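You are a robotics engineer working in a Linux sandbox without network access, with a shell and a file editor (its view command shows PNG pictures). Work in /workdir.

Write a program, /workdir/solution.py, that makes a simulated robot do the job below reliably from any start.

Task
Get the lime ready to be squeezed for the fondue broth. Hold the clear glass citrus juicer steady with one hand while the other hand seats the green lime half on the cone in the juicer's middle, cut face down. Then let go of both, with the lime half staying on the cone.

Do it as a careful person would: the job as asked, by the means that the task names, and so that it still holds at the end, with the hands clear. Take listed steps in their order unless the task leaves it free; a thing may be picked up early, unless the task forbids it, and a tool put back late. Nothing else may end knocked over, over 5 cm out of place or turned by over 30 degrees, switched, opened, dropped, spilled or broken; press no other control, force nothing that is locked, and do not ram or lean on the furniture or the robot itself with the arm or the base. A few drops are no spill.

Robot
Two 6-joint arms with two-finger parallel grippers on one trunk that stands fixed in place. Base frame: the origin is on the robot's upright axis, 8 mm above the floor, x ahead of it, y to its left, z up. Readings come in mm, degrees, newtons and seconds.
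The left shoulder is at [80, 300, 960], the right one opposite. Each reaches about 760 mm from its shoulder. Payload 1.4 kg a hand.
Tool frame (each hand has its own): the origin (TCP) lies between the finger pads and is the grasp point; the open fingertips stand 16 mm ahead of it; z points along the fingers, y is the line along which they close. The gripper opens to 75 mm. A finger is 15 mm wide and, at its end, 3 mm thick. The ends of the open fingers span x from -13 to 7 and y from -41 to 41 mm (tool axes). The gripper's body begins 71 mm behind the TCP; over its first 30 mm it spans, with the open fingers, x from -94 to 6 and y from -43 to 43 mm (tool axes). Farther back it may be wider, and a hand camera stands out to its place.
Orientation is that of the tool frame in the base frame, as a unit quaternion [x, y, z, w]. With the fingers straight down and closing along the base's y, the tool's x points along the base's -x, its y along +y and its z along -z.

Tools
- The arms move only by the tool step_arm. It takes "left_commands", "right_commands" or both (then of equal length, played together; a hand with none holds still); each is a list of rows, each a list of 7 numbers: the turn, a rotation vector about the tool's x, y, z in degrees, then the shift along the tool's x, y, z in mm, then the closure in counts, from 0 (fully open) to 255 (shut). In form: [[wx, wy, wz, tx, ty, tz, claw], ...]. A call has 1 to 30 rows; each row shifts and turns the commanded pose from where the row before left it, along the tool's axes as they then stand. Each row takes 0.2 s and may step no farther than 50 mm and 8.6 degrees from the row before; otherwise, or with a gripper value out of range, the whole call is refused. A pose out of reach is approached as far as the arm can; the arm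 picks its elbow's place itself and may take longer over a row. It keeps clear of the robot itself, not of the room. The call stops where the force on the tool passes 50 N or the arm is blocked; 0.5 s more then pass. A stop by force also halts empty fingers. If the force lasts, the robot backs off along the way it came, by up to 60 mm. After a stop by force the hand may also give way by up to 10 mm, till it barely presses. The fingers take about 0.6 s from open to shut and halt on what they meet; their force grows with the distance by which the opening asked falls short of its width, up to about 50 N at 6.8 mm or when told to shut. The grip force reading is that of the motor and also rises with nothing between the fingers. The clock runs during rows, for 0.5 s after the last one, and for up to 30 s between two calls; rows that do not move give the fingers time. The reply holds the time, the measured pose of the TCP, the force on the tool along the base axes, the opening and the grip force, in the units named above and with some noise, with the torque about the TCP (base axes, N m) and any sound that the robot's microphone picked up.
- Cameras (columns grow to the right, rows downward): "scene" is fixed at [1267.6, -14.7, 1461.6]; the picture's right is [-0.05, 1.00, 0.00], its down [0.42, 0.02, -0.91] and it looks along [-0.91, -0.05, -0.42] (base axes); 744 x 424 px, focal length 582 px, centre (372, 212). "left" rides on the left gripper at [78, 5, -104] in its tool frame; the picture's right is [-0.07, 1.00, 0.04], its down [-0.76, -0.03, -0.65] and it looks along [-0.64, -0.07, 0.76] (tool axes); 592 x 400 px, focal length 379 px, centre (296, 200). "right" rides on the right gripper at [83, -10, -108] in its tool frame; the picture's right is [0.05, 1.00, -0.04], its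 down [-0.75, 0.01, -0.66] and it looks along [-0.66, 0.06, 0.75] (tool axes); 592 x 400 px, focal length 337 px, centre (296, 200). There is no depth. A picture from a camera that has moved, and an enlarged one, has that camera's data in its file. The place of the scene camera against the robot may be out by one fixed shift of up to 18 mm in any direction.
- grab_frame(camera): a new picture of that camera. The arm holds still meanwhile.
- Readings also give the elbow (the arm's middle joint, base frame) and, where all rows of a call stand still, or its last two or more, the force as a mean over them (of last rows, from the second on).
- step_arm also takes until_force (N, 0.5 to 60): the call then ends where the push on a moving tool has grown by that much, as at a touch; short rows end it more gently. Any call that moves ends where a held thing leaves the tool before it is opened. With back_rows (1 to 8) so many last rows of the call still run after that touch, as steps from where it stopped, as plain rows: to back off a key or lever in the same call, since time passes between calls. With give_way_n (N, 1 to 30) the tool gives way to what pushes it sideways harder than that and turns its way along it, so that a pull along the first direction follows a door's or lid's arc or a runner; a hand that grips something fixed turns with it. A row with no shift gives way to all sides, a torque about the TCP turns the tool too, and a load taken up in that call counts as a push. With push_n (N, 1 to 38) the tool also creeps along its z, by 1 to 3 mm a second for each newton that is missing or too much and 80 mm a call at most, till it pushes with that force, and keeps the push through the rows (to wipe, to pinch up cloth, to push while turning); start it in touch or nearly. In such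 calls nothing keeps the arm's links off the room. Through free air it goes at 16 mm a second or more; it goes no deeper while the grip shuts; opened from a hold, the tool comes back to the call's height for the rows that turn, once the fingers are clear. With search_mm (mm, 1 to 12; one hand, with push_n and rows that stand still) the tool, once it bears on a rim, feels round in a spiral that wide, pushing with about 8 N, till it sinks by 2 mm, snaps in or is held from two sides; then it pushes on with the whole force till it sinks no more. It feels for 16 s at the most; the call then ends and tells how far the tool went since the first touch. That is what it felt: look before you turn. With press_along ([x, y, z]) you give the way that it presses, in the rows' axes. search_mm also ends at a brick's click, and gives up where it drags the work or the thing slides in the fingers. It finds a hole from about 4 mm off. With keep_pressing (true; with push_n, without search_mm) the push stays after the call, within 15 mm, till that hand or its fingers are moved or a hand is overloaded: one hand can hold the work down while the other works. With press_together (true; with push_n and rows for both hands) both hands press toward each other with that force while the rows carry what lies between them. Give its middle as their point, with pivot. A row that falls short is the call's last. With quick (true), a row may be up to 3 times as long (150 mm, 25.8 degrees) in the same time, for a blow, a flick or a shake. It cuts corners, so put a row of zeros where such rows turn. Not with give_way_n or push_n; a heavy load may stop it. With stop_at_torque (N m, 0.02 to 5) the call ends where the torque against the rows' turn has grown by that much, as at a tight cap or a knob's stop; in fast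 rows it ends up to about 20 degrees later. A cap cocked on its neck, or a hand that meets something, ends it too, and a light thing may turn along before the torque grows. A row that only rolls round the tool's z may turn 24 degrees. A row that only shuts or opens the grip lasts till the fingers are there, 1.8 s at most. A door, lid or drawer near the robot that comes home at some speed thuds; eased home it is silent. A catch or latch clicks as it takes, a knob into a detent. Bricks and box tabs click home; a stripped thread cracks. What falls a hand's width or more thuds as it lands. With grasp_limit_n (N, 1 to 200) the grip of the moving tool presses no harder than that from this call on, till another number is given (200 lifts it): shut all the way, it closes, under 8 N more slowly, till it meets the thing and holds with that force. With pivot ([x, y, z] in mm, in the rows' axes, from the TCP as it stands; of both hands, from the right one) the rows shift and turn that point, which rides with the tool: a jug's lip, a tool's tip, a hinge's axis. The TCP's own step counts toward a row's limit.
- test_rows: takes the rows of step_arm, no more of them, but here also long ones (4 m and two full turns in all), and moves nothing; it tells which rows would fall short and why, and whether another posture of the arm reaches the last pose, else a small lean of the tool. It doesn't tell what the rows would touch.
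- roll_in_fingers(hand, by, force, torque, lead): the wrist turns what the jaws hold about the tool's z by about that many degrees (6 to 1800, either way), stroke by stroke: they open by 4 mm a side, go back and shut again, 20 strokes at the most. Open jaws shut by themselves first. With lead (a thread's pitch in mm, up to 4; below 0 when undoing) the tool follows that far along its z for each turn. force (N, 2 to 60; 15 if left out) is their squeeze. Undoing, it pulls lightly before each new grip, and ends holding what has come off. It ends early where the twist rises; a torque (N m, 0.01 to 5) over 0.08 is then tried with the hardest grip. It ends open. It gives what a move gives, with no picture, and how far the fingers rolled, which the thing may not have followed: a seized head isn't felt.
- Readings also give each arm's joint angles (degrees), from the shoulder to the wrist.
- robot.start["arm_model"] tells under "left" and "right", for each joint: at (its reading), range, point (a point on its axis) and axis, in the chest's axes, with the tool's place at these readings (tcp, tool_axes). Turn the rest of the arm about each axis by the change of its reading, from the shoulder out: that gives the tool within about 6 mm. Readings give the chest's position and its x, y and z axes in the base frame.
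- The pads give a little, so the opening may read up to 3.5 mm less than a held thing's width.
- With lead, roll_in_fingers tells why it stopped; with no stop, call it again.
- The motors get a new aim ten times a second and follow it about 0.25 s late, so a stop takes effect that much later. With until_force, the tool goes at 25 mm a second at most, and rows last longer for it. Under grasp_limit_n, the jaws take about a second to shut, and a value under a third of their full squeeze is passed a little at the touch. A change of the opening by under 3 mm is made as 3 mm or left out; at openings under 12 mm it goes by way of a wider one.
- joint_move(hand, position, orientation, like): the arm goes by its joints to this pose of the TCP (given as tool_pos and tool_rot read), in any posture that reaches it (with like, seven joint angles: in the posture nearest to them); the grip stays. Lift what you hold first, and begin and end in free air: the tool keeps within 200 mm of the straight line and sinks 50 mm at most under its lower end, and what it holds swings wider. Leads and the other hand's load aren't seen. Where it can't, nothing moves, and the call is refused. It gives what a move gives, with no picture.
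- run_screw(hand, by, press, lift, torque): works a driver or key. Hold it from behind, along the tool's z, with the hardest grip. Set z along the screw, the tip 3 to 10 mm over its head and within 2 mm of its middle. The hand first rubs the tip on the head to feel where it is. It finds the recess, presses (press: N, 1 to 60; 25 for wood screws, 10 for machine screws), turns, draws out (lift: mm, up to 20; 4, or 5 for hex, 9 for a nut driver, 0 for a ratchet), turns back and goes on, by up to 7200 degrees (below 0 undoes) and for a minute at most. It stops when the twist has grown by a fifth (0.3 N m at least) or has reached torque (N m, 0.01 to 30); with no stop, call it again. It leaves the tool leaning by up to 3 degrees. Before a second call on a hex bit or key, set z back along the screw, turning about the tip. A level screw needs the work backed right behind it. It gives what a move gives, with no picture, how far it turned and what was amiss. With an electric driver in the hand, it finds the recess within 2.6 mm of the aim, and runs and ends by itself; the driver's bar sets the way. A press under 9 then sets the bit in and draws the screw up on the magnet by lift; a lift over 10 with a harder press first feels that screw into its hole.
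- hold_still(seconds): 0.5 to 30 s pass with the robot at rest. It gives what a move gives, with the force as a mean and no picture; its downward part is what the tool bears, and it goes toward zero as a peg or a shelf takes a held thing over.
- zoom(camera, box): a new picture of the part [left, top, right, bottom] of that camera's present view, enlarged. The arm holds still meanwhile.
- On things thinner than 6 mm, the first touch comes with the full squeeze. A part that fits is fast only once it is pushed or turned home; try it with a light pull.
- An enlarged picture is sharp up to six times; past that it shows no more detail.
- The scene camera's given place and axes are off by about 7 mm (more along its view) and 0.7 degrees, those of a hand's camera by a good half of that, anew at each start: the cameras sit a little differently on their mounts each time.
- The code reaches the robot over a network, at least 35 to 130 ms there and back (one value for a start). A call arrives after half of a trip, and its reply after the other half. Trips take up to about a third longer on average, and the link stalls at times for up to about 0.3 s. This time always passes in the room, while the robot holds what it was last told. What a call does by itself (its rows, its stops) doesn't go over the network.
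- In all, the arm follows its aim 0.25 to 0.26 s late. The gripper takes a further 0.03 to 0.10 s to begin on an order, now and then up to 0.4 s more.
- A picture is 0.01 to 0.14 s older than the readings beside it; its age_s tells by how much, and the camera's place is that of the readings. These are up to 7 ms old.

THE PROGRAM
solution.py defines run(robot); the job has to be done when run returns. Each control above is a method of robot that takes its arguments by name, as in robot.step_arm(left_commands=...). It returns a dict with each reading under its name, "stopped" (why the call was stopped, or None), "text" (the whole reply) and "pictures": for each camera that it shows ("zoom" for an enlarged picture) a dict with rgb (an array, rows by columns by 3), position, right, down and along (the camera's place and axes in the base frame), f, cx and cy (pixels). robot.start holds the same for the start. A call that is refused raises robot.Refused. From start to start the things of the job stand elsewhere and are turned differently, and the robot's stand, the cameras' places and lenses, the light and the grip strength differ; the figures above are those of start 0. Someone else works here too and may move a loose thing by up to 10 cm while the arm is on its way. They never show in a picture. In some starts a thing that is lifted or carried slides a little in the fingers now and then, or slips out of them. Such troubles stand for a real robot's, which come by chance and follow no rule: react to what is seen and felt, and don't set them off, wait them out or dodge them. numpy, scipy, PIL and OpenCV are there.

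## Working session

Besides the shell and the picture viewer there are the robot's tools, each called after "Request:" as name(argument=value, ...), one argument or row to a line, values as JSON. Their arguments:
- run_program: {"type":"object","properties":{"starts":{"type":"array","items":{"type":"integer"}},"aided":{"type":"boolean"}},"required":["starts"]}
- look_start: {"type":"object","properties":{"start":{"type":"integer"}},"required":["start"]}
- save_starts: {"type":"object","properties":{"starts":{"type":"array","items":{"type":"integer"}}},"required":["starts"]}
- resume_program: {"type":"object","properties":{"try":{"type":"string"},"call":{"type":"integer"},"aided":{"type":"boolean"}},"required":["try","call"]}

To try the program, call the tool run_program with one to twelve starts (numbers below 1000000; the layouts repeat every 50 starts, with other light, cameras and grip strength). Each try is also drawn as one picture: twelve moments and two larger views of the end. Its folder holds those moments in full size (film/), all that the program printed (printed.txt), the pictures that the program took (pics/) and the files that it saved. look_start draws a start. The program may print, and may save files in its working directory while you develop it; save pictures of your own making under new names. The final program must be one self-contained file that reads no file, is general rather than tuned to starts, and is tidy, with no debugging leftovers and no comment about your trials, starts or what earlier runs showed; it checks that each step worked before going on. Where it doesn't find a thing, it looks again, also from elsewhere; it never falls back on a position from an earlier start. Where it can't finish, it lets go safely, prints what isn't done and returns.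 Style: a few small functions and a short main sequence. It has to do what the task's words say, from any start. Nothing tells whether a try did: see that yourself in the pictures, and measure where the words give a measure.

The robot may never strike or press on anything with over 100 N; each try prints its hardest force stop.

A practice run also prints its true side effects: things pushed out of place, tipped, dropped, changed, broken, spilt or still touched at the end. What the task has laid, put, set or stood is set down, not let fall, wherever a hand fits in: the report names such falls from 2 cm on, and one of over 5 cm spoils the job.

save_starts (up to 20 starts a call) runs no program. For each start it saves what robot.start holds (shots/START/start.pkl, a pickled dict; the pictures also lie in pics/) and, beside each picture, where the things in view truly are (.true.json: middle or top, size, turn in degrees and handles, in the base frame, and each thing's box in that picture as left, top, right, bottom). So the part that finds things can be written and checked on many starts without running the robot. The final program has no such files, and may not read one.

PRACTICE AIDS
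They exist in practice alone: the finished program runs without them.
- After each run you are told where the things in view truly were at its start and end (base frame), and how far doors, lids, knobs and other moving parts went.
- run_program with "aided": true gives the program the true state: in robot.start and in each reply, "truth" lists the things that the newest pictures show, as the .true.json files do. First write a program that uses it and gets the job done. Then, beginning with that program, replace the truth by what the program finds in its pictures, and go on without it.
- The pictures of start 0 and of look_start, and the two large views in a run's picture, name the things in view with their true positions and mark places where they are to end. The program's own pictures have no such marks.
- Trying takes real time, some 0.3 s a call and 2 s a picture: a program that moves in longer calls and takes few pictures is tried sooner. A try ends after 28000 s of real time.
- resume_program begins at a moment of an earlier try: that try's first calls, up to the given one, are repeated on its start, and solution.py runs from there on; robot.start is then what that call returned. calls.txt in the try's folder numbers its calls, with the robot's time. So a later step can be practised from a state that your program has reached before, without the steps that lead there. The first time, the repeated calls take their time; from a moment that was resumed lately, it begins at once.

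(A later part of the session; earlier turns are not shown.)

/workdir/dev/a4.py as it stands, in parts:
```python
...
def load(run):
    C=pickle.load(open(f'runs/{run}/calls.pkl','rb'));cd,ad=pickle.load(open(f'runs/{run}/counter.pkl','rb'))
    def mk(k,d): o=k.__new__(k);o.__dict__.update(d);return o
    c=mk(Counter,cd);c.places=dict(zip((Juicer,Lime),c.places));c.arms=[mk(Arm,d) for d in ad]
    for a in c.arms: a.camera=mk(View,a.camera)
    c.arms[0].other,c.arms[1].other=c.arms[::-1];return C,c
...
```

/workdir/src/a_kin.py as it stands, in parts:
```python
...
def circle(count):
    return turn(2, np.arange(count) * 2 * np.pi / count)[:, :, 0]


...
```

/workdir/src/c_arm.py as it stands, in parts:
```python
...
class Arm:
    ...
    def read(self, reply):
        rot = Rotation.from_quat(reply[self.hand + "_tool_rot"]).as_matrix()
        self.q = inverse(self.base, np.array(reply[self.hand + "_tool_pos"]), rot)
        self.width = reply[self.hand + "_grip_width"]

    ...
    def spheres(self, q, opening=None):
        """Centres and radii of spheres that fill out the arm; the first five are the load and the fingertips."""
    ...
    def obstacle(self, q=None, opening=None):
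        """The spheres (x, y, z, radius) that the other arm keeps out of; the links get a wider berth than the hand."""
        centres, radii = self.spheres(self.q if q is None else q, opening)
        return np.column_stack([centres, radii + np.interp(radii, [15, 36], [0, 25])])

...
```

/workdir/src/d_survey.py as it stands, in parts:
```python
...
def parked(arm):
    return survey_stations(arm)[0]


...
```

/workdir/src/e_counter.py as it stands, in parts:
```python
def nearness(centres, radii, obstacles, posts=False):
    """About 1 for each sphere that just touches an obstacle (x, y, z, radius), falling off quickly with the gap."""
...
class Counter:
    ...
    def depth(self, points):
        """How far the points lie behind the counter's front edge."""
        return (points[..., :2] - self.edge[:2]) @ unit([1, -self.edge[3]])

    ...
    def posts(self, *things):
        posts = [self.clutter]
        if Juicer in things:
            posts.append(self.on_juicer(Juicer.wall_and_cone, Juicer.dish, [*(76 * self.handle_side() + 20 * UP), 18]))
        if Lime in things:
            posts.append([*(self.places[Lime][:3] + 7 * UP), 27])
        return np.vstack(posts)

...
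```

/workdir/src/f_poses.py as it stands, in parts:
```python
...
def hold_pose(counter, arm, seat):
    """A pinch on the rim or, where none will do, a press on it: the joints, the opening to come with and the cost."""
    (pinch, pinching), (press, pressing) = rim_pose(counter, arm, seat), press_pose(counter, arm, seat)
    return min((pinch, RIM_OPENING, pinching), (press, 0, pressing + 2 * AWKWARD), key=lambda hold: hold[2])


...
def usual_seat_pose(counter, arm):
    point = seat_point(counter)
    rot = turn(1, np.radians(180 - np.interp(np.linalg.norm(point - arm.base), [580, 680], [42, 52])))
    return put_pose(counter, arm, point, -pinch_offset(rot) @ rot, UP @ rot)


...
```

Request:
run_program(
  starts=[56,59,66,67,68,69,72,73,75,76,83,84],
  aided=true,
)

```text
start 56: the program ran to its end; ended at 333 s after 190 calls; force stops 0; side effects: none; picture: runs/039_start56/film.png
truly, at the start (base frame, mm): glass citrus juicer middle [537.0, 282.0, 966.0], turned 8.0 degrees; lime half middle [589.0, -146.0, 957.0], turned 102.0 degrees; juicer cone top [538.0, 272.0, 969.0], turned 147.0 degrees; fondue pot middle [555.0, -564.0, 994.0], turned -75.0 degrees; lid middle [498.0, -213.0, 1038.0], turned -137.0 degrees; curry jar middle [498.0, -213.0, 992.0], turned -137.0 degrees; three zone key middle [535.0, 574.0, 945.0], slid to -0.0 (shut 0.0, open 2.0); wooden spoon middle [553.0, -330.0, 948.0], turned -11.0 degrees
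truly, at the end (base frame, mm): glass citrus juicer middle [535.0, 278.0, 966.0], turned 8.0 degrees; lime half middle [537.0, 267.0, 985.0], turned 88.0 degrees; juicer cone top [537.0, 268.0, 969.0], turned 147.0 degrees; lid middle [498.0, -213.0, 1038.0], turned -137.0 degrees; curry jar middle [498.0, -213.0, 992.0], turned -137.0 degrees; wooden spoon middle [553.0, -330.0, 948.0], turned -11.0 degrees; fondue pot middle [555.0, -564.0, 994.0], turned -75.0 degrees
truly, parts that move: three zone key slides from 0 (shut) to 2 (open) mm: -0 at the start, -0 to -0 on the way, -0 at the end; top utensil unit drawer slides from 0 (shut) to 494 (open) mm: 0 at the start, 0 to 0 on the way, 0 at the end; kitchen scale tare button slides from 0 (shut) to 2 (open) mm: -0 at the start, -0 to -0 on the way, -0 at the end; second utensil unit drawer slides from 0 (shut) to 494 (open) mm: 0 at the start, 0 to 0 on the way, 0 at the end; spring onion leaf turns from -70 (shut) to 70 (open) degrees: 0 at the start, 0 to 0 on the way, 0 at the end; spring onion leaf turns from -70 (shut) to 70 (open) degrees: -0.1 at the start, -0.1 to -0.1 on the way, -0.1 at the end; spring onion leaf turns from -70 (shut) to 70 (open) degrees: -0 at the start, -0 to -0 on the way, -0 at the end; spring onion leaf turns from -70 (shut) to 70 (open) degrees: -0 at the start, -0 to -0 on the way, -0 at the end
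The lime half sits on the cone.

start 59: the program ran to its end; ended at 237 s after 160 calls; force stops 0; side effects: none; picture: runs/039_start59/film.png
truly, at the start (base frame, mm): glass citrus juicer middle [665.0, 102.0, 1000.0], turned -96.0 degrees; lime half middle [594.0, -95.0, 990.0], turned 113.0 degrees; juicer cone top [655.0, 104.0, 1003.0], turned 43.0 degrees; wooden spoon middle [656.0, -349.0, 981.0], turned -30.0 degrees; store cupboard door middle [545.0, -436.0, 555.0], turned to 0.0 degrees (shut 0.0, open 108.0); top utensil unit drawer middle [773.0, 136.0, 843.0], slid to 0.0 (shut 0.0, open 508.0); chilli sauce bottle middle [778.0, 336.0, 1078.0], turned -157.0 degrees; fondue pot middle [697.0, -599.0, 1028.0], turned -72.0 degrees
truly, at the end (base frame, mm): glass citrus juicer middle [653.0, 115.0, 1000.0], turned -76.0 degrees; lime half middle [644.0, 112.0, 1019.0], turned 101.0 degrees; juicer cone top [643.0, 113.0, 1003.0], turned 63.0 degrees; wooden spoon middle [656.0, -349.0, 981.0], turned -30.0 degrees; lid middle [778.0, 336.0, 1177.0], turned -157.0 degrees; chilli sauce bottle middle [778.0, 336.0, 1078.0], turned -157.0 degrees
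truly, parts that move: store cupboard door turns from 0 (shut) to 108 (open) degrees: 0 at the start, 0 to 0 on the way, 0 at the end; top utensil unit drawer slides from 0 (shut) to 508 (open) mm: 0 at the start, 0 to 0 on the way, 0 at the end; second utensil unit drawer slides from 0 (shut) to 508 (open) mm: 0 at the start, 0 to 0 on the way, 0 at the end; spring onion leaf turns from -70 (shut) to 70 (open) degrees: 0 at the start, 0 to 0 on the way, 0 at the end; spring onion leaf turns from -70 (shut) to 70 (open) degrees: 0 at the start, 0 to 0 on the way, 0 at the end; spring onion leaf turns from -70 (shut) to 70 (open) degrees: -0 at the start, -0 to -0 on the way, -0 at the end; spring onion leaf turns from -70 (shut) to 70 (open) degrees: -0 at the start, -0 to -0 on the way, -0 at the end; spring onion leaf turns from -70 (shut) to 70 (open) degrees: -0 at the start, -0 to -0 on the way, -0 at the end
The lime half sits on the cone.

start 66: the program ran to its end; ended at 231 s after 152 calls; force stops 0; side effects: none; picture: runs/039_start66/film.png
truly, at the start (base frame, mm): glass citrus juicer middle [525.0, 106.0, 878.0], turned -134.0 degrees; lime half middle [559.0, -146.0, 870.0], turned -136.0 degrees; juicer cone top [519.0, 112.0, 881.0], turned 5.0 degrees; four zone key middle [430.0, 428.0, 859.0], slid to -0.0 (shut 0.0, open 1.0); wooden spoon middle [530.0, -343.0, 862.0], turned -5.0 degrees; three zone key middle [429.0, 470.0, 859.0], slid to -0.0 (shut 0.0, open 1.0); two zone key middle [428.0, 512.0, 859.0], slid to -0.0 (shut 0.0, open 1.0); lemongrass stalk middle [681.0, -212.0, 859.0], turned 10.0 degrees; fondue pot middle [554.0, -554.0, 904.0], turned -69.0 degrees; small garnish bowl middle [708.0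, -282.0, 872.0], turned -89.0 degrees; top utensil unit drawer middle [588.0, 95.0, 741.0], slid to 0.0 (shut 0.0, open 447.0); lemongrass stalk middle [695.0, -153.0, 859.0], turned -5.0 degrees; spring onion middle [735.0, 136.0, 883.0], turned -76.0 degrees; saucepan middle [694.0, 478.0, 909.0], turned 153.0 degrees; second utensil unit drawer middle [588.0, 95.0, 605.0], slid to 0.0 (shut 0.0, open 447.0); store cupboard door middle [413.0, -417.0, 487.0], turned to 0.0 degrees (shut 0.0, open 108.0)
truly, at the end (base frame, mm): glass citrus juicer middle [530.0, 112.0, 878.0], turned -134.0 degrees; lime half middle [524.0, 119.0, 896.0], turned -86.0 degrees; juicer cone top [524.0, 118.0, 881.0], turned 5.0 degrees; four zone key middle [430.0, 428.0, 859.0], slid to -0.0 (shut 0.0, open 1.0); wooden spoon middle [530.0, -343.0, 862.0], turned -5.0 degrees; three zone key middle [429.0, 470.0, 859.0], slid to -0.0 (shut 0.0, open 1.0); two zone key middle [428.0, 512.0, 859.0], slid to -0.0 (shut 0.0, open 1.0); fondue pot middle [554.0, -554.0, 904.0], turned -69.0 degrees
truly, parts that move: four zone key slides from 0 (shut) to 1 (open) mm: -0 at the start, -0 to -0 on the way, -0 at the end; three zone key slides from 0 (shut) to 1 (open) mm: -0 at the start, -0 to -0 on the way, -0 at the end; two zone key slides from 0 (shut) to 1 (open) mm: -0 at the start, -0 to -0 on the way, -0 at the end; top utensil unit drawer slides from 0 (shut) to 447 (open) mm: 0 at the start, 0 to 0 on the way, 0 at the end; second utensil unit drawer slides from 0 (shut) to 447 (open) mm: 0 at the start, 0 to 0 on the way, 0 at the end; store cupboard door turns from 0 (shut) to 108 (open) degrees: 0 at the start, 0 to 0 on the way, 0 at the end; spring onion leaf turns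 from -70 (shut) to 70 (open) degrees: 0 at the start, 0 to 0 on the way, 0 at the end; spring onion leaf turns from -70 (shut) to 70 (open) degrees: 0 at the start, 0 to 0 on the way, 0 at the end
The lime half sits on the cone.

start 67: the program ran to its end; ended at 322 s after 188 calls; force stops 0; side effects: none; picture: runs/039_start67/film.png
truly, at the start (base frame, mm): glass citrus juicer middle [511.0, 87.0, 977.0], turned -81.0 degrees; lime half middle [544.0, -143.0, 967.0], turned -171.0 degrees; juicer cone top [501.0, 85.0, 980.0], turned 58.0 degrees; lid middle [523.0, 270.0, 1051.0], turned 67.0 degrees; coriander jar middle [523.0, 270.0, 1004.0], turned 67.0 degrees; four zone key middle [467.0, 489.0, 956.0], slid to -0.0 (shut 0.0, open 2.0); wooden spoon middle [537.0, -384.0, 959.0], turned -7.0 degrees; fondue pot middle [552.0, -624.0, 1006.0], turned -71.0 degrees; top utensil unit drawer middle [626.0, 106.0, 822.0], slid to 0.0 (shut 0.0, open 505.0); spring onion middle [741.0, 176.0, 983.0], turned -91.0 degrees
truly, at the end (base frame, mm): glass citrus juicer middle [509.0, 90.0, 977.0], turned -83.0 degrees; lime half middle [498.0, 88.0, 997.0], turned -98.0 degrees; juicer cone top [499.0, 89.0, 980.0], turned 56.0 degrees; lid middle [523.0, 270.0, 1051.0], turned 67.0 degrees; coriander jar middle [523.0, 270.0, 1004.0], turned 67.0 degrees; four zone key middle [467.0, 489.0, 956.0], slid to -0.0 (shut 0.0, open 2.0); wooden spoon middle [537.0, -384.0, 959.0], turned -7.0 degrees; lemongrass stalk middle [674.0, -255.0, 956.0], turned 37.0 degrees; fondue pot middle [552.0, -624.0, 1006.0], turned -71.0 degrees
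truly, parts that move: four zone key slides from 0 (shut) to 2 (open) mm: -0 at the start, -0 to -0 on the way, -0 at the end; top utensil unit drawer slides from 0 (shut) to 505 (open) mm: 0 at the start, 0 to 0 on the way, 0 at the end; spring onion leaf turns from -70 (shut) to 70 (open) degrees: 0 at the start, 0 to 0 on the way, 0 at the end; spring onion leaf turns from -70 (shut) to 70 (open) degrees: 0 at the start, 0 to 0 on the way, 0 at the end; spring onion leaf turns from -70 (shut) to 70 (open) degrees: -0.1 at the start, -0.1 to -0.1 on the way, -0.1 at the end; spring onion leaf turns from -70 (shut) to 70 (open) degrees: -0.1 at the start, -0.1 to -0.1 on the way, -0.1 at the end; spring onion leaf turns from -70 (shut) to 70 (open) degrees: 0 at the start, 0 to 0 on the way, 0 at the end; spring onion leaf turns from -70 (shut) to 70 (open) degrees: -0.1 at the start, -0.1 to -0.1 on the way, -0.1 at the end
The lime half sits on the cone.

start 68: the program ran to its end; ended at 346 s after 207 calls; force stops 0; side effects: none; picture: runs/039_start68/film.png
truly, at the start (base frame, mm): glass citrus juicer middle [409.0, 10.0, 877.0], turned -79.0 degrees; lime half middle [438.0, -251.0, 868.0], turned 119.0 degrees; juicer cone top [400.0, 8.0, 880.0], turned 60.0 degrees; four zone key middle [403.0, 344.0, 858.0], slid to -0.0 (shut 0.0, open 1.0); three zone key middle [406.0, 387.0, 858.0], slid to -0.0 (shut 0.0, open 1.0); two zone key middle [410.0, 430.0, 858.0], slid to -0.0 (shut 0.0, open 1.0); wooden spoon middle [427.0, -445.0, 861.0], turned -10.0 degrees; lemongrass stalk middle [581.0, -327.0, 857.0], turned -4.0 degrees; lemongrass stalk middle [622.0, -275.0, 857.0], turned -22.0 degrees; small garnish bowl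 middle [612.0, -402.0, 871.0], turned -94.0 degrees; fondue pot middle [430.0, -662.0, 903.0], turned -74.0 degrees; garlic clove middle [756.0, -362.0, 867.0], turned -129.0 degrees; kitchen scale tare button middle [570.0, -629.0, 871.0], slid to -0.0 (shut 0.0, open 2.0); kitchen scale middle [656.0, -583.0, 862.0], turned -94.0 degrees; spring onion leaf middle [717.0, -91.0, 878.0], turned to -0.0 degrees (shut -70.0, open 70.0); side plate middle [783.0, -367.0, 864.0], turned -94.0 degrees
truly, at the end (base frame, mm): glass citrus juicer middle [407.0, 12.0, 877.0], turned -83.0 degrees; lime half middle [398.0, 12.0, 895.0], turned -178.0 degrees; juicer cone top [398.0, 11.0, 880.0], turned 56.0 degrees; wooden spoon middle [427.0, -445.0, 861.0], turned -10.0 degrees; lemongrass stalk middle [581.0, -327.0, 857.0], turned -4.0 degrees
truly, parts that move: four zone key slides from 0 (shut) to 1 (open) mm: -0 at the start, -0 to -0 on the way, -0 at the end; three zone key slides from 0 (shut) to 1 (open) mm: -0 at the start, -0 to -0 on the way, -0 at the end; two zone key slides from 0 (shut) to 1 (open) mm: -0 at the start, -0 to -0 on the way, -0 at the end; kitchen scale tare button slides from 0 (shut) to 2 (open) mm: -0 at the start, -0 to -0 on the way, -0 at the end; spring onion leaf turns from -70 (shut) to 70 (open) degrees: -0 at the start, -0 to -0 on the way, -0 at the end; spring onion leaf turns from -70 (shut) to 70 (open) degrees: -0 at the start, -0 to -0 on the way, -0 at the end; spring onion leaf turns from -70 (shut) to 70 (open) degrees: -0 at the start, -0 to -0 on the way, -0 at the end; top utensil unit drawer slides from 0 (shut) to 455 (open) mm: 0 at the start, 0 to 0 on the way, 0 at the end
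The lime half sits on the cone.

start 69: the program ran to its end; ended at 315 s after 184 calls; force stops 0; side effects: none; picture: runs/039_start69/film.png
truly, at the start (base frame, mm): glass citrus juicer middle [720.0, 78.0, 1002.0], turned 122.0 degrees; lime half middle [719.0, -99.0, 992.0], turned 138.0 degrees; juicer cone top [729.0, 83.0, 1005.0], turned -99.0 degrees
truly, at the end (base frame, mm): glass citrus juicer middle [721.0, 79.0, 1002.0], turned 124.0 degrees; lime half middle [730.0, 84.0, 1022.0], turned 100.0 degrees; juicer cone top [730.0, 85.0, 1005.0], turned -97.0 degrees; four zone key middle [597.0, 455.0, 980.0], slid to -0.0 (shut 0.0, open 2.0); three zone key middle [592.0, 503.0, 980.0], slid to -0.0 (shut 0.0, open 2.0); two zone key middle [588.0, 551.0, 980.0], slid to -0.0 (shut 0.0, open 2.0); one zone key middle [584.0, 600.0, 980.0], slid to -0.0 (shut 0.0, open 2.0)
truly, parts that move: four zone key slides from 0 (shut) to 2 (open) mm: -0 at the start, -0 to -0 on the way, -0 at the end; three zone key slides from 0 (shut) to 2 (open) mm: -0 at the start, -0 to -0 on the way, -0 at the end; top utensil unit drawer slides from 0 (shut) to 511 (open) mm: 0 at the start, 0 to 0 on the way, 0 at the end; spring onion leaf turns from -70 (shut) to 70 (open) degrees: 0 at the start, 0 to 0 on the way, 0 at the end; spring onion leaf turns from -70 (shut) to 70 (open) degrees: 0 at the start, 0 to 0 on the way, 0 at the end; spring onion leaf turns from -70 (shut) to 70 (open) degrees: -0.1 at the start, -0.1 to -0.1 on the way, -0.1 at the end; spring onion leaf turns from -70 (shut) to 70 (open) degrees: -0.1 at the start, -0.1 to -0.1 on the way, -0.1 at the end; spring onion leaf turns from -70 (shut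) to 70 (open) degrees: -0.1 at the start, -0.1 to -0.1 on the way, -0.1 at the end
The lime half sits on the cone.

start 72: the program ran to its end; ended at 325 s after 187 calls; force stops 0; side effects: none; picture: runs/039_start72/film.png
truly, at the start (base frame, mm): glass citrus juicer middle [595.0, 226.0, 995.0], turned -61.0 degrees; lime half middle [679.0, 10.0, 985.0], turned 48.0 degrees; juicer cone top [586.0, 222.0, 998.0], turned 78.0 degrees; funnel middle [627.0, 508.0, 1038.0], turned 34.0 degrees; store cupboard door middle [469.0, -470.0, 548.0], turned to 0.0 degrees (shut 0.0, open 108.0)
truly, at the end (base frame, mm): glass citrus juicer middle [587.0, 239.0, 995.0], turned -54.0 degrees; lime half middle [578.0, 233.0, 1015.0], turned 34.0 degrees; juicer cone top [578.0, 233.0, 998.0], turned 85.0 degrees; wooden spoon middle [608.0, -395.0, 976.0], turned -9.0 degrees; four zone key middle [557.0, 490.0, 973.0], slid to -0.0 (shut 0.0, open 2.0); funnel middle [627.0, 508.0, 1038.0], turned 34.0 degrees
truly, parts that move: store cupboard door turns from 0 (shut) to 108 (open) degrees: 0 at the start, 0 to 0 on the way, 0 at the end; spring onion leaf turns from -70 (shut) to 70 (open) degrees: 0 at the start, 0 to 0 on the way, 0 at the end; spring onion leaf turns from -70 (shut) to 70 (open) degrees: 0 at the start, 0 to 0 on the way, 0 at the end; spring onion leaf turns from -70 (shut) to 70 (open) degrees: -0.1 at the start, -0.1 to -0.1 on the way, -0.1 at the end; top utensil unit drawer slides from 0 (shut) to 510 (open) mm: 0 at the start, 0 to 0 on the way, 0 at the end; spring onion leaf turns from -70 (shut) to 70 (open) degrees: -0.1 at the start, -0.1 to -0.1 on the way, -0.1 at the end; spring onion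 leaf turns from -70 (shut) to 70 (open) degrees: -0.1 at the start, -0.1 to -0.1 on the way, -0.1 at the end; spring onion leaf turns from -70 (shut) to 70 (open) degrees: 0 at the start, 0 to 0 on the way, 0 at the end
The lime half sits on the cone.

start 73: the program ran to its end; ended at 240 s after 156 calls; force stops 0; side effects: none; picture: runs/039_start73/film.png
truly, at the start (base frame, mm): glass citrus juicer middle [587.0, 141.0, 991.0], turned -6.0 degrees; lime half middle [574.0, -96.0, 981.0], turned 80.0 degrees; juicer cone top [586.0, 130.0, 994.0], turned 133.0 degrees; wooden spoon middle [653.0, -346.0, 973.0], turned -33.0 degrees; top utensil unit drawer middle [748.0, 163.0, 835.0], slid to 0.0 (shut 0.0, open 506.0); store cupboard door middle [537.0, -412.0, 548.0], turned to 0.0 degrees (shut 0.0, open 108.0); second utensil unit drawer middle [748.0, 163.0, 682.0], slid to 0.0 (shut 0.0, open 506.0)
truly, at the end (base frame, mm): glass citrus juicer middle [591.0, 141.0, 991.0], turned -4.0 degrees; lime half middle [591.0, 131.0, 1010.0], turned 95.0 degrees; juicer cone top [590.0, 131.0, 994.0], turned 135.0 degrees; four zone key middle [579.0, 543.0, 969.0], slid to -0.0 (shut 0.0, open 2.0); three zone key middle [579.0, 591.0, 969.0], slid to -0.0 (shut 0.0, open 2.0); wooden spoon middle [653.0, -346.0, 973.0], turned -33.0 degrees
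truly, parts that move: top utensil unit drawer slides from 0 (shut) to 506 (open) mm: 0 at the start, 0 to 0 on the way, 0 at the end; store cupboard door turns from 0 (shut) to 108 (open) degrees: 0 at the start, 0 to 0 on the way, 0 at the end; second utensil unit drawer slides from 0 (shut) to 506 (open) mm: 0 at the start, 0 to 0 on the way, 0 at the end; spring onion leaf turns from -70 (shut) to 70 (open) degrees: 0 at the start, 0 to 0 on the way, 0 at the end; spring onion leaf turns from -70 (shut) to 70 (open) degrees: 0 at the start, 0 to 0 on the way, 0 at the end; spring onion leaf turns from -70 (shut) to 70 (open) degrees: 0 at the start, 0 to 0 on the way, 0 at the end; spring onion leaf turns from -70 (shut) to 70 (open) degrees: -0.1 at the start, -0.1 to -0.1 on the way, -0.1 at the end; spring onion leaf turns from -70 (shut) to 70 (open) degrees: -0 at the start, -0 to -0 on the way, -0 at the end
The lime half sits on the cone.

start 75: the program ran to its end; ended at 340 s after 212 calls; force stops 0; side effects: none; picture: runs/039_start75/film.png
truly, at the start (base frame, mm): glass citrus juicer middle [501.0, 102.0, 945.0], turned 119.0 degrees; lime half middle [594.0, -242.0, 935.0], turned -22.0 degrees; juicer cone top [509.0, 106.0, 948.0], turned -102.0 degrees; two zone key middle [384.0, 493.0, 924.0], slid to -0.0 (shut 0.0, open 2.0); three zone key middle [389.0, 447.0, 924.0], slid to -0.0 (shut 0.0, open 2.0); one zone key middle [379.0, 539.0, 924.0], slid to -0.0 (shut 0.0, open 2.0); four zone key middle [394.0, 401.0, 924.0], slid to -0.0 (shut 0.0, open 2.0); plus key middle [371.0, 609.0, 924.0], slid to -0.0 (shut 0.0, open 2.0); minus key middle [366.0, 655.0, 924.0], slid to -0.0 (shut 0.0, open 2.0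); power key middle [360.0, 701.0, 924.0], slid to -0.0 (shut 0.0, open 2.0); wooden spoon middle [577.0, -423.0, 927.0], turned 0.0 degrees; lemongrass stalk middle [718.0, -196.0, 924.0], turned -27.0 degrees; lemongrass stalk middle [741.0, -275.0, 924.0], turned 20.0 degrees; store cupboard door middle [457.0, -515.0, 519.0], turned to 0.0 degrees (shut 0.0, open 108.0)
truly, at the end (base frame, mm): glass citrus juicer middle [501.0, 105.0, 945.0], turned 118.0 degrees; lime half middle [509.0, 109.0, 964.0], turned 29.0 degrees; juicer cone top [510.0, 110.0, 948.0], turned -103.0 degrees; four zone key middle [394.0, 401.0, 924.0], slid to -0.0 (shut 0.0, open 2.0); three zone key middle [389.0, 447.0, 924.0], slid to -0.0 (shut 0.0, open 2.0); two zone key middle [384.0, 493.0, 924.0], slid to -0.0 (shut 0.0, open 2.0); one zone key middle [379.0, 539.0, 924.0], slid to -0.0 (shut 0.0, open 2.0); wooden spoon middle [577.0, -423.0, 927.0], turned 0.0 degrees; plus key middle [371.0, 609.0, 924.0], slid to -0.0 (shut 0.0, open 2.0)
truly, parts that move: two zone key slides from 0 (shut) to 2 (open) mm: -0 at the start, -0 to -0 on the way, -0 at the end; three zone key slides from 0 (shut) to 2 (open) mm: -0 at the start, -0 to -0 on the way, -0 at the end; one zone key slides from 0 (shut) to 2 (open) mm: -0 at the start, -0 to -0 on the way, -0 at the end; four zone key slides from 0 (shut) to 2 (open) mm: -0 at the start, -0 to -0 on the way, -0 at the end; plus key slides from 0 (shut) to 2 (open) mm: -0 at the start, -0 to -0 on the way, -0 at the end; minus key slides from 0 (shut) to 2 (open) mm: -0 at the start, -0 to -0 on the way, -0 at the end; power key slides from 0 (shut) to 2 (open) mm: -0 at the start, -0 to -0 on the way, -0 at the end; store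 cupboard door turns from 0 (shut) to 108 (open) degrees: 0 at the start, 0 to 0 on the way, 0 at the end
The lime half sits on the cone.

start 76: the program ran to its end; ended at 257 s after 153 calls; force stops 0; side effects: none; picture: runs/039_start76/film.png
truly, at the start (base frame, mm): glass citrus juicer middle [662.0, 61.0, 893.0], turned -174.0 degrees; lime half middle [673.0, -143.0, 885.0], turned -68.0 degrees; juicer cone top [661.0, 70.0, 896.0], turned -35.0 degrees; cumin jar middle [704.0, 252.0, 917.0], turned -175.0 degrees; lid middle [704.0, 252.0, 960.0], turned -175.0 degrees; wooden spoon middle [726.0, -313.0, 877.0], turned -4.0 degrees; top utensil unit drawer middle [782.0, 132.0, 753.0], slid to 0.0 (shut 0.0, open 455.0)
truly, at the end (base frame, mm): glass citrus juicer middle [660.0, 59.0, 893.0], turned -174.0 degrees; lime half middle [659.0, 68.0, 911.0], turned 0.0 degrees; juicer cone top [659.0, 69.0, 896.0], turned -35.0 degrees; lid middle [704.0, 252.0, 960.0], turned -175.0 degrees
truly, parts that move: top utensil unit drawer slides from 0 (shut) to 455 (open) mm: 0 at the start, 0 to 0 on the way, 0 at the end; spring onion leaf turns from -70 (shut) to 70 (open) degrees: 0 at the start, 0 to 0 on the way, 0 at the end; spring onion leaf turns from -70 (shut) to 70 (open) degrees: 0 at the start, 0 to 0 on the way, 0 at the end; spring onion leaf turns from -70 (shut) to 70 (open) degrees: -0.1 at the start, -0.1 to -0.1 on the way, -0.1 at the end; spring onion leaf turns from -70 (shut) to 70 (open) degrees: -0.1 at the start, -0.1 to -0.1 on the way, -0.1 at the end; spring onion leaf turns from -70 (shut) to 70 (open) degrees: -0.1 at the start, -0.1 to -0.1 on the way, -0.1 at the end; spring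 onion leaf turns from -70 (shut) to 70 (open) degrees: 0 at the start, 0 to 0 on the way, 0 at the end; second utensil unit drawer slides from 0 (shut) to 455 (open) mm: 0 at the start, 0 to 0 on the way, 0 at the end
The lime half sits on the cone.

start 83: the program ran to its end; ended at 95 s after 80 calls; force stops 0; side effects: none; picture: runs/039_start83/film.png
truly, at the start (base frame, mm): glass citrus juicer middle [754.0, 121.0, 988.0], turned 172.0 degrees; lime half middle [666.0, -166.0, 978.0], turned 108.0 degrees; juicer cone top [755.0, 132.0, 991.0], turned -49.0 degrees; cumin jar middle [596.0, 269.0, 1015.0], turned -126.0 degrees; lid middle [596.0, 269.0, 1063.0], turned -126.0 degrees; four zone key middle [621.0, 458.0, 966.0], slid to -0.0 (shut 0.0, open 2.0); wooden spoon middle [696.0, -425.0, 969.0], turned -7.0 degrees; measuring jug middle [710.0, 439.0, 1045.0], turned -24.0 degrees; chilli sauce bottle middle [609.0, -12.0, 1058.0], turned -100.0 degrees; store cupboard door middle [559.0, -505.0, 541.0], turned to 0.0 degrees (shut 0.0, open 108.0); lid middle [609.0, -12.0, 1150.0], turned -100.0 degrees
truly, at the end (base frame, mm): glass citrus juicer middle [754.0, 121.0, 988.0], turned 172.0 degrees; lime half middle [666.0, -166.0, 978.0], turned 108.0 degrees; juicer cone top [755.0, 132.0, 991.0], turned -49.0 degrees; lid middle [596.0, 269.0, 1063.0], turned -126.0 degrees; cumin jar middle [596.0, 269.0, 1015.0], turned -126.0 degrees; four zone key middle [621.0, 458.0, 966.0], slid to -0.0 (shut 0.0, open 2.0); lid middle [609.0, -12.0, 1150.0], turned -100.0 degrees; measuring jug middle [710.0, 439.0, 1045.0], turned -24.0 degrees; chilli sauce bottle middle [609.0, -12.0, 1058.0], turned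 -100.0 degrees; wooden spoon middle [696.0, -425.0, 969.0], turned -7.0 degrees
truly, parts that move: four zone key slides from 0 (shut) to 2 (open) mm: -0 at the start, -0 to -0 on the way, -0 at the end; store cupboard door turns from 0 (shut) to 108 (open) degrees: 0 at the start, 0 to 0 on the way, 0 at the end
Not done: the lime half isn't seated on the cone: the two hands can't both reach the juicer

start 84: the program ran to its end; ended at 346 s after 205 calls; force stops 0; side effects: none; picture: runs/039_start84/film.png
truly, at the start (base frame, mm): glass citrus juicer middle [604.0, 22.0, 980.0], turned -23.0 degrees; lime half middle [547.0, -154.0, 970.0], turned -29.0 degrees; juicer cone top [600.0, 12.0, 983.0], turned 116.0 degrees; four zone key middle [466.0, 491.0, 958.0], slid to -0.0 (shut 0.0, open 2.0); wooden spoon middle [598.0, -351.0, 961.0], turned -29.0 degrees; three zone key middle [463.0, 539.0, 958.0], slid to -0.0 (shut 0.0, open 2.0); top utensil unit drawer middle [657.0, 124.0, 825.0], slid to 0.0 (shut 0.0, open 503.0); store cupboard door middle [483.0, -460.0, 540.0], turned to 0.0 degrees (shut 0.0, open 108.0); second utensil unit drawer middle [657.0, 124.0, 673.0], slid to 0.0 (shut 0.0, open 503.0)
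truly, at the end (base frame, mm): glass citrus juicer middle [604.0, 25.0, 980.0], turned -24.0 degrees; lime half middle [600.0, 17.0, 999.0], turned -1.0 degrees; juicer cone top [600.0, 16.0, 983.0], turned 115.0 degrees; four zone key middle [466.0, 491.0, 958.0], slid to -0.0 (shut 0.0, open 2.0); wooden spoon middle [598.0, -351.0, 961.0], turned -29.0 degrees; three zone key middle [463.0, 539.0, 958.0], slid to -0.0 (shut 0.0, open 2.0)
truly, parts that move: four zone key slides from 0 (shut) to 2 (open) mm: -0 at the start, -0 to -0 on the way, -0 at the end; three zone key slides from 0 (shut) to 2 (open) mm: -0 at the start, -0 to -0 on the way, -0 at the end; top utensil unit drawer slides from 0 (shut) to 503 (open) mm: 0 at the start, 0 to 0 on the way, 0 at the end; store cupboard door turns from 0 (shut) to 108 (open) degrees: 0 at the start, 0 to 0 on the way, 0 at the end; second utensil unit drawer slides from 0 (shut) to 503 (open) mm: 0 at the start, 0 to 0 on the way, 0 at the end; spring onion leaf turns from -70 (shut) to 70 (open) degrees: 0 at the start, 0 to 0 on the way, 0 at the end; spring onion leaf turns from -70 (shut) to 70 (open) degrees: 0 at the start, 0 to 0 on the way, 0 at the end; spring onion leaf turns from -70 (shut) to 70 (open) degrees: -0 at the start, -0 to -0 on the way, -0 at the end
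The lime half sits on the cone.
```

```bash
cd /workdir; python3 dev/sum.py 039
```

```text
== 039_start56 plan left cost 0.50 [ 585. -150.1] by [-50 70]; 
  SLIDE@91 left tilt 62 slope -62 q4 -2 q5 -88 by [-50 70] err [ 5.6 -12.3 -1.5]; lean 0/0; 
  SHUT@138 l c0.01 t42 s0 w47.1 tcp-L -2,2,17 at 5,-361,0; H1(.37) 2,0,0; H1(.36) 4,15,-1; settle@152 0,-1,-19; 
  HOLD@156 r True o70 t62 s30 up-3 w7.5 wait -3,63,58 Jt0; H2(.30) 1,-1,-1; over -1,1,50 t13; over -2,1,36 t12; OPEN@169 l c0.33 t46 s0 2,-1,30 Jt0; OPEN@172 w7.2 F4.6 Jt0
== 039_start59 
  SHUT@105 l c0.06 t54 s0 w49.1 tcp-L 4,6,12 at -63,-201,0; H1(.39) 3,3,-1; H1(.37) 21,-1,-3; settle@118 -1,1,-5; settle@124 0,-1,-7; 
  HOLD@126 r True o70 t62 s22 up-2 w6.3 wait 6,50,72 Jt0; H2(.32) 2,2,-3; over 5,-4,52 t1; over 2,-3,43 t3; OPEN@139 l c0.15 t54 s0 1,-2,31 Jt0; OPEN@142 w6.3 F32.8 Jt0; handle -22
== 039_start66 
  SHUT@104 r c0.01 t44 s0 w43.2 tcp-L 1,-1,12 at 39,-256,0; H1(.40) -2,-1,-1; H1(.39) 12,-11,-3; 
  HOLD@118 l True o70 t54 s-20 up-2 w4.8 wait -29,-45,69 Jt0; H2(.30) -2,0,-3; over -5,4,52 t1; over -3,4,34 t0; OPEN@130 r c0.12 t46 s0 0,1,26 Jt0; OPEN@133 w4.8 F8.1 Jt0
== 039_start67 L1@98 None; L2(.46) -15,-7,6; lean 0/0; 
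  SHUT@140 r c0.01 t40 s0 w49.0 tcp-L 2,-1,13 at 99,-213,0; H1(.36) -2,-4,3; H1(.39) 19,-6,2; 
  HOLD@153 l True o70 t64 s-22 up0 w5.8 wait 0,-70,65 Jt0; H2(.31) 0,-1,2; over -3,-2,60 t10; over -5,-3,45 t8; OPEN@167 r c0.39 t48 s0 -2,-2,31 Jt0; OPEN@170 w5.8 F6.8 Jt0
== 039_start68 L1@100 None; L2@106 None; lean 0/0; 
  SHUT@159 r c0.00 t42 s0 w43.7 tcp-L -1,0,15 at -59,-264,1; H1(.40) 2,3,2; H1(.41) -3,11,2; 
  HOLD@174 l True o70 t52 s-23 up-1 w5.0 wait -40,-47,69 Jt1; H2(.35) 2,3,2; over -3,2,54 t1; over -3,2,40 t1; OPEN@186 r c0.11 t44 s0 0,1,28 Jt0; OPEN@189 w5.2 F6.7 Jt0
== 039_start69 plan right cost 1.50 [ 711.8 -105.6] by [-90 110]; 
  SLIDE@91 right tilt 62 slope 62 q4 4 q5 86 by [-90 110] err [15.6 -6.8 4.5]; lean 0/0; J2(.56) 2,8,-1; 
  SHUT@134 l c5.55 t60 s0 w50.4 tcp-L 3,6,11 at -85,-85,0; H1(.43) 4,6,1; H1(.38) 0,-21,-1; settle@147 -1,0,6; over -22,17,64 t19; 
  HOLD@149 r True o0 t72 s-72 up3 w0.0 wait -23,15,65 Jt0; H2(.36) 1,7,-1; over -3,-2,61 t21; over -2,-3,41 t19; OPEN@164 l c1.89 t66 s18 -3,-7,34 Jt0; OPEN@167 w0.0 F36.7 Jt0
== 039_start72 plan right cost 0.45 [675.6 10.3] by [-70 30]; 
  SLIDE@91 right tilt 62 slope 62 q4 1 q5 85 by [-70 30] err [ 8.3 -4.7 0.4]; lean 0/0; 
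  SHUT@134 l c0.03 t46 s0 w49.3 tcp-L 3,-4,24 at 33,-181,0; H1(.33) 0,-1,6; H1(.37) 0,-29,1; 
  HOLD@152 r True o70 t66 s27 up6 w4.2 wait -3,59,58 Jt0; H2(.26) -2,1,1; over -5,8,56 t1; over -6,5,42 t2; OPEN@166 l c0.21 t48 s0 -1,1,30 Jt0; OPEN@169 w4.2 F5.9 Jt0; J2(.44) 7,0,-3
== 039_start73 
  SHUT@102 r c0.07 t54 s0 w49.6 tcp-L -1,0,14 at -11,-227,0; H1(.37) -1,4,5; H1(.25) 3,-54,1; 
  HOLD@119 l True o70 t42 s-20 up-1 w25.5 wait -29,-42,69 Jt0; H2(.27) 2,3,1; over 5,-3,53 t13; over 3,-3,42 t11; OPEN@134 r c0.92 t64 s9 4,-1,32 Jt0; OPEN@137 w25.5 F2.4 Jt0
== 039_start75 L1@99 None; L2@105 None; lean 0/0; 
  SHUT@159 r c0.01 t42 s0 w47.2 tcp-L 4,-3,14 at 90,-298,0; H1(.34) 2,-1,4; H1(.36) 1,4,3; 
  HOLD@173 l True o70 t52 s-19 up-1 w5.2 wait -25,-48,74 Jt0; H2(.28) 4,-2,3; over 0,-2,60 t5; over 1,-2,40 t3; OPEN@191 r c0.09 t46 s0 0,-1,28 Jt0; OPEN@194 w5.2 F3.3 Jt0; L2(.61) 7,2,-1
== 039_start76 L2(.78) 4,-7,-8; 
  SHUT@105 r c0.92 t48 s0 w42.8 tcp-L 5,-5,12 at 12,-214,1; H1(.40) 2,0,0; H1(.29) -20,-7,-3; settle@118 -1,0,-12; 
  HOLD@121 l True o70 t52 s-16 up-2 w5.6 wait -14,-59,57 Jt1; H2(.28) 2,-1,-3; over -2,-7,56 t11; over -4,-7,41 t10; OPEN@132 r c0.73 t60 s0 -2,-2,29 Jt1; OPEN@135 w5.8 F5.5 Jt1
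== 039_start83 
== 039_start84 
  SHUT@104 r c0.01 t44 s0 w49.7 tcp-L 0,-2,12 at -53,-164,0; !! 107 step_arm {'stopped': 'stopped in row 8 (right hand): the held t; OPEN@109 w1.9 F0.1 Jt0; lean 0/0; 
  SHUT@158 r c0.01 t44 s0 w49.7 tcp-L 2,-2,11 at -43,-159,0; H1(.41) -2,1,-2; H1(.34) -4,-7,-1; 
  HOLD@172 l True o70 t54 s-20 up-4 w25.7 wait -23,-46,77 Jt0; H2(.31) -2,0,-1; over -3,1,56 t6; over -3,1,44 t5; OPEN@184 r c0.17 t50 s0 0,1,31 Jt0; OPEN@187 w25.7 F3.7 Jt0
```

```bash
cd /workdir && rm -rf old/src_039; cp -r src old/src_039; cut -c1-130 runs/039_start83/log.txt; grep -E "^76 (survey|locate Juicer|put|press|seating)" runs/033_start33/log.txt | cut -c1-130; grep -E "press_pose|put_pose" runs/033_start33/log.txt | tail -3
```

```text
42 locate Fingers 6 reach 13 0.54 [ 0.  -2.1  2.6  0. ]
42 survey left [ 0.   0.1  0.1 -0.3 -1.4 -3. ] 493
78 locate Fingers 6 reach 13 0.47 [-1.2 -1.7 -0.5  0. ]
78 survey right [-0.1  0.1  0.1  3.1 -0.1 -2.9] 486
78 locate Juicer 12 reach 270.0 0.74 [745.1 137.4 964.9  97.6] err [-9.9  5.4  3.9 -2.4]
78 locate Lime 12 reach 270.0 1.04 [ 662.3 -169.3  961.1  102.1] err [-3.7 -3.3  0.1  1.3]
78 locate Juicer 12 reach 40.0 0.42 [753.6 122.1 962.5  98.8] err [-1.4 -9.9  1.5 -1.2]
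78 sight handle err -4
78 locate Juicer 12 reach 40.0 0.74 [747.  136.4 963.1  98.5] err [-8.   4.4  2.1 -1.5]
78 sight handle err -2
78 locate Edge 12 reach 110.0 0.08 [533.5 136.4 938.1   2.9]
78 __init__ z 963.1224503020472 true 961.0 posts 65 tall 30
78 put_pose left cost 3.68 tilt 68 slope 5 q4 14 q5 3
78 pick_pose left cost 75340125019393.08 tilt 86 slope -0 q4 2 q5 3
78 rim_pose right cost inf tilt 0 slope -0 q4 0 q5 -7
78 press_pose right cost 38.18 tilt 88 slope 80 q4 -38 q5 84
78 seating_cost left 46.36
78 put_pose right cost inf tilt 0 slope -0 q4 0 q5 -35
78 pick_pose right cost 1.19 tilt 44 slope -0 q4 0 q5 3
78 rim_pose left cost 1.45 tilt 58 slope -21 q4 27 q5 -39
78 press_pose left cost 0.64 tilt 40 slope 39 q4 -4 q5 109
78 seating_cost right inf
139 put_pose left cost 5.11 tilt 68 slope -18 q4 0 q5 -17
145 press_pose right cost 5.60 tilt 82 slope 82 q4 -37 q5 98
185 put_pose left cost 9.99 tilt 70 slope 14 q4 3 q5 18
```

```bash
cd /workdir && cat > dev/b8.py <<'E'
"""top view of posts and arm spheres at hold/seat poses"""
exec(open('dev/a4.py').read().split("if __name")[0])
def parts(c,a,q,o):
    ce,r=a.spheres(q,o);floor=c.z+np.clip(c.depth(ce)+8,-30,0)
    return 'floor %.1f clutter %.1f'%(np.exp((floor+r-ce[:,2])/3)[5:].sum(),nearness(ce,r,c.clutter,True)),[(i,round(float(nearness(ce[i:i+1],r[i],c.clutter,True)),1)) for i in range(len(r)) if nearness(ce[i:i+1],r[i],c.clutter,True)>.3]
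if __name__=='__main__':
  ims=[]
  for run in sys.argv[1:]:
    C,c=load(run);l,r=c.arms
    for a in c.arms: a.q=a.aim=parked(a)
    seat,cs=usual_seat_pose(c,l);q,o,ch=hold_pose(c,r,seat);print(run,cs,ch,parts(c,l,seat,65),parts(c,r,q,o),nearness(*r.spheres(q,o),l.obstacle(seat,66)),np.degrees(q))
    im=np.full((700,800,3),255,np.uint8);px=lambda p:(int(400-p[1]),int(900-p[0]))
    for p in c.posts(Juicer,Lime): cv2.circle(im,px(p),int(p[3]),(0,0,255) if p[2]-c.z>100 else (0,160,0),1)
    for a,qq,oo in((l,seat,65),(r,q,o)):
        for p,rr in zip(*a.spheres(qq,oo)): rr>0 and cv2.circle(im,px(p),int(rr),(255,0,0),1)
    for t in {t['name']:t for x in C for t in x[2].get('truth',[])}.values():
        if 'size' in t and 'centre' in t and t['size'][2]>60 and t['size'][0]<130: cv2.circle(im,px(t['centre']),int(t['size'][0]/2),(0,0,0),2)
    ims.append(im)
  cv2.imwrite('/tmp/m.png',np.hstack(ims))
E
OMP_NUM_THREADS=1 python3 dev/b8.py 039_start83 033_start33
```

```text
039_start83 3.683390029122118 41.181148431693295 ('floor 0.5 clutter 0.0', []) ('floor 3.8 clutter 26.6', [(11, 1.2), (12, 2.7), (15, 4.6), (16, 17.1), (20, 1.0)]) 4.448147632289485 [ 41.  67.  46. -24. -38.  84.]
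033_start33 5.114947151948823 6.3024098291756285 ('floor 0.9 clutter 0.0', []) ('floor 0.1 clutter 0.9', [(16, 0.4), (20, 0.3)]) 1.5397399777489875 [ 40.  70.  33.  -7. -37.  88.]
```

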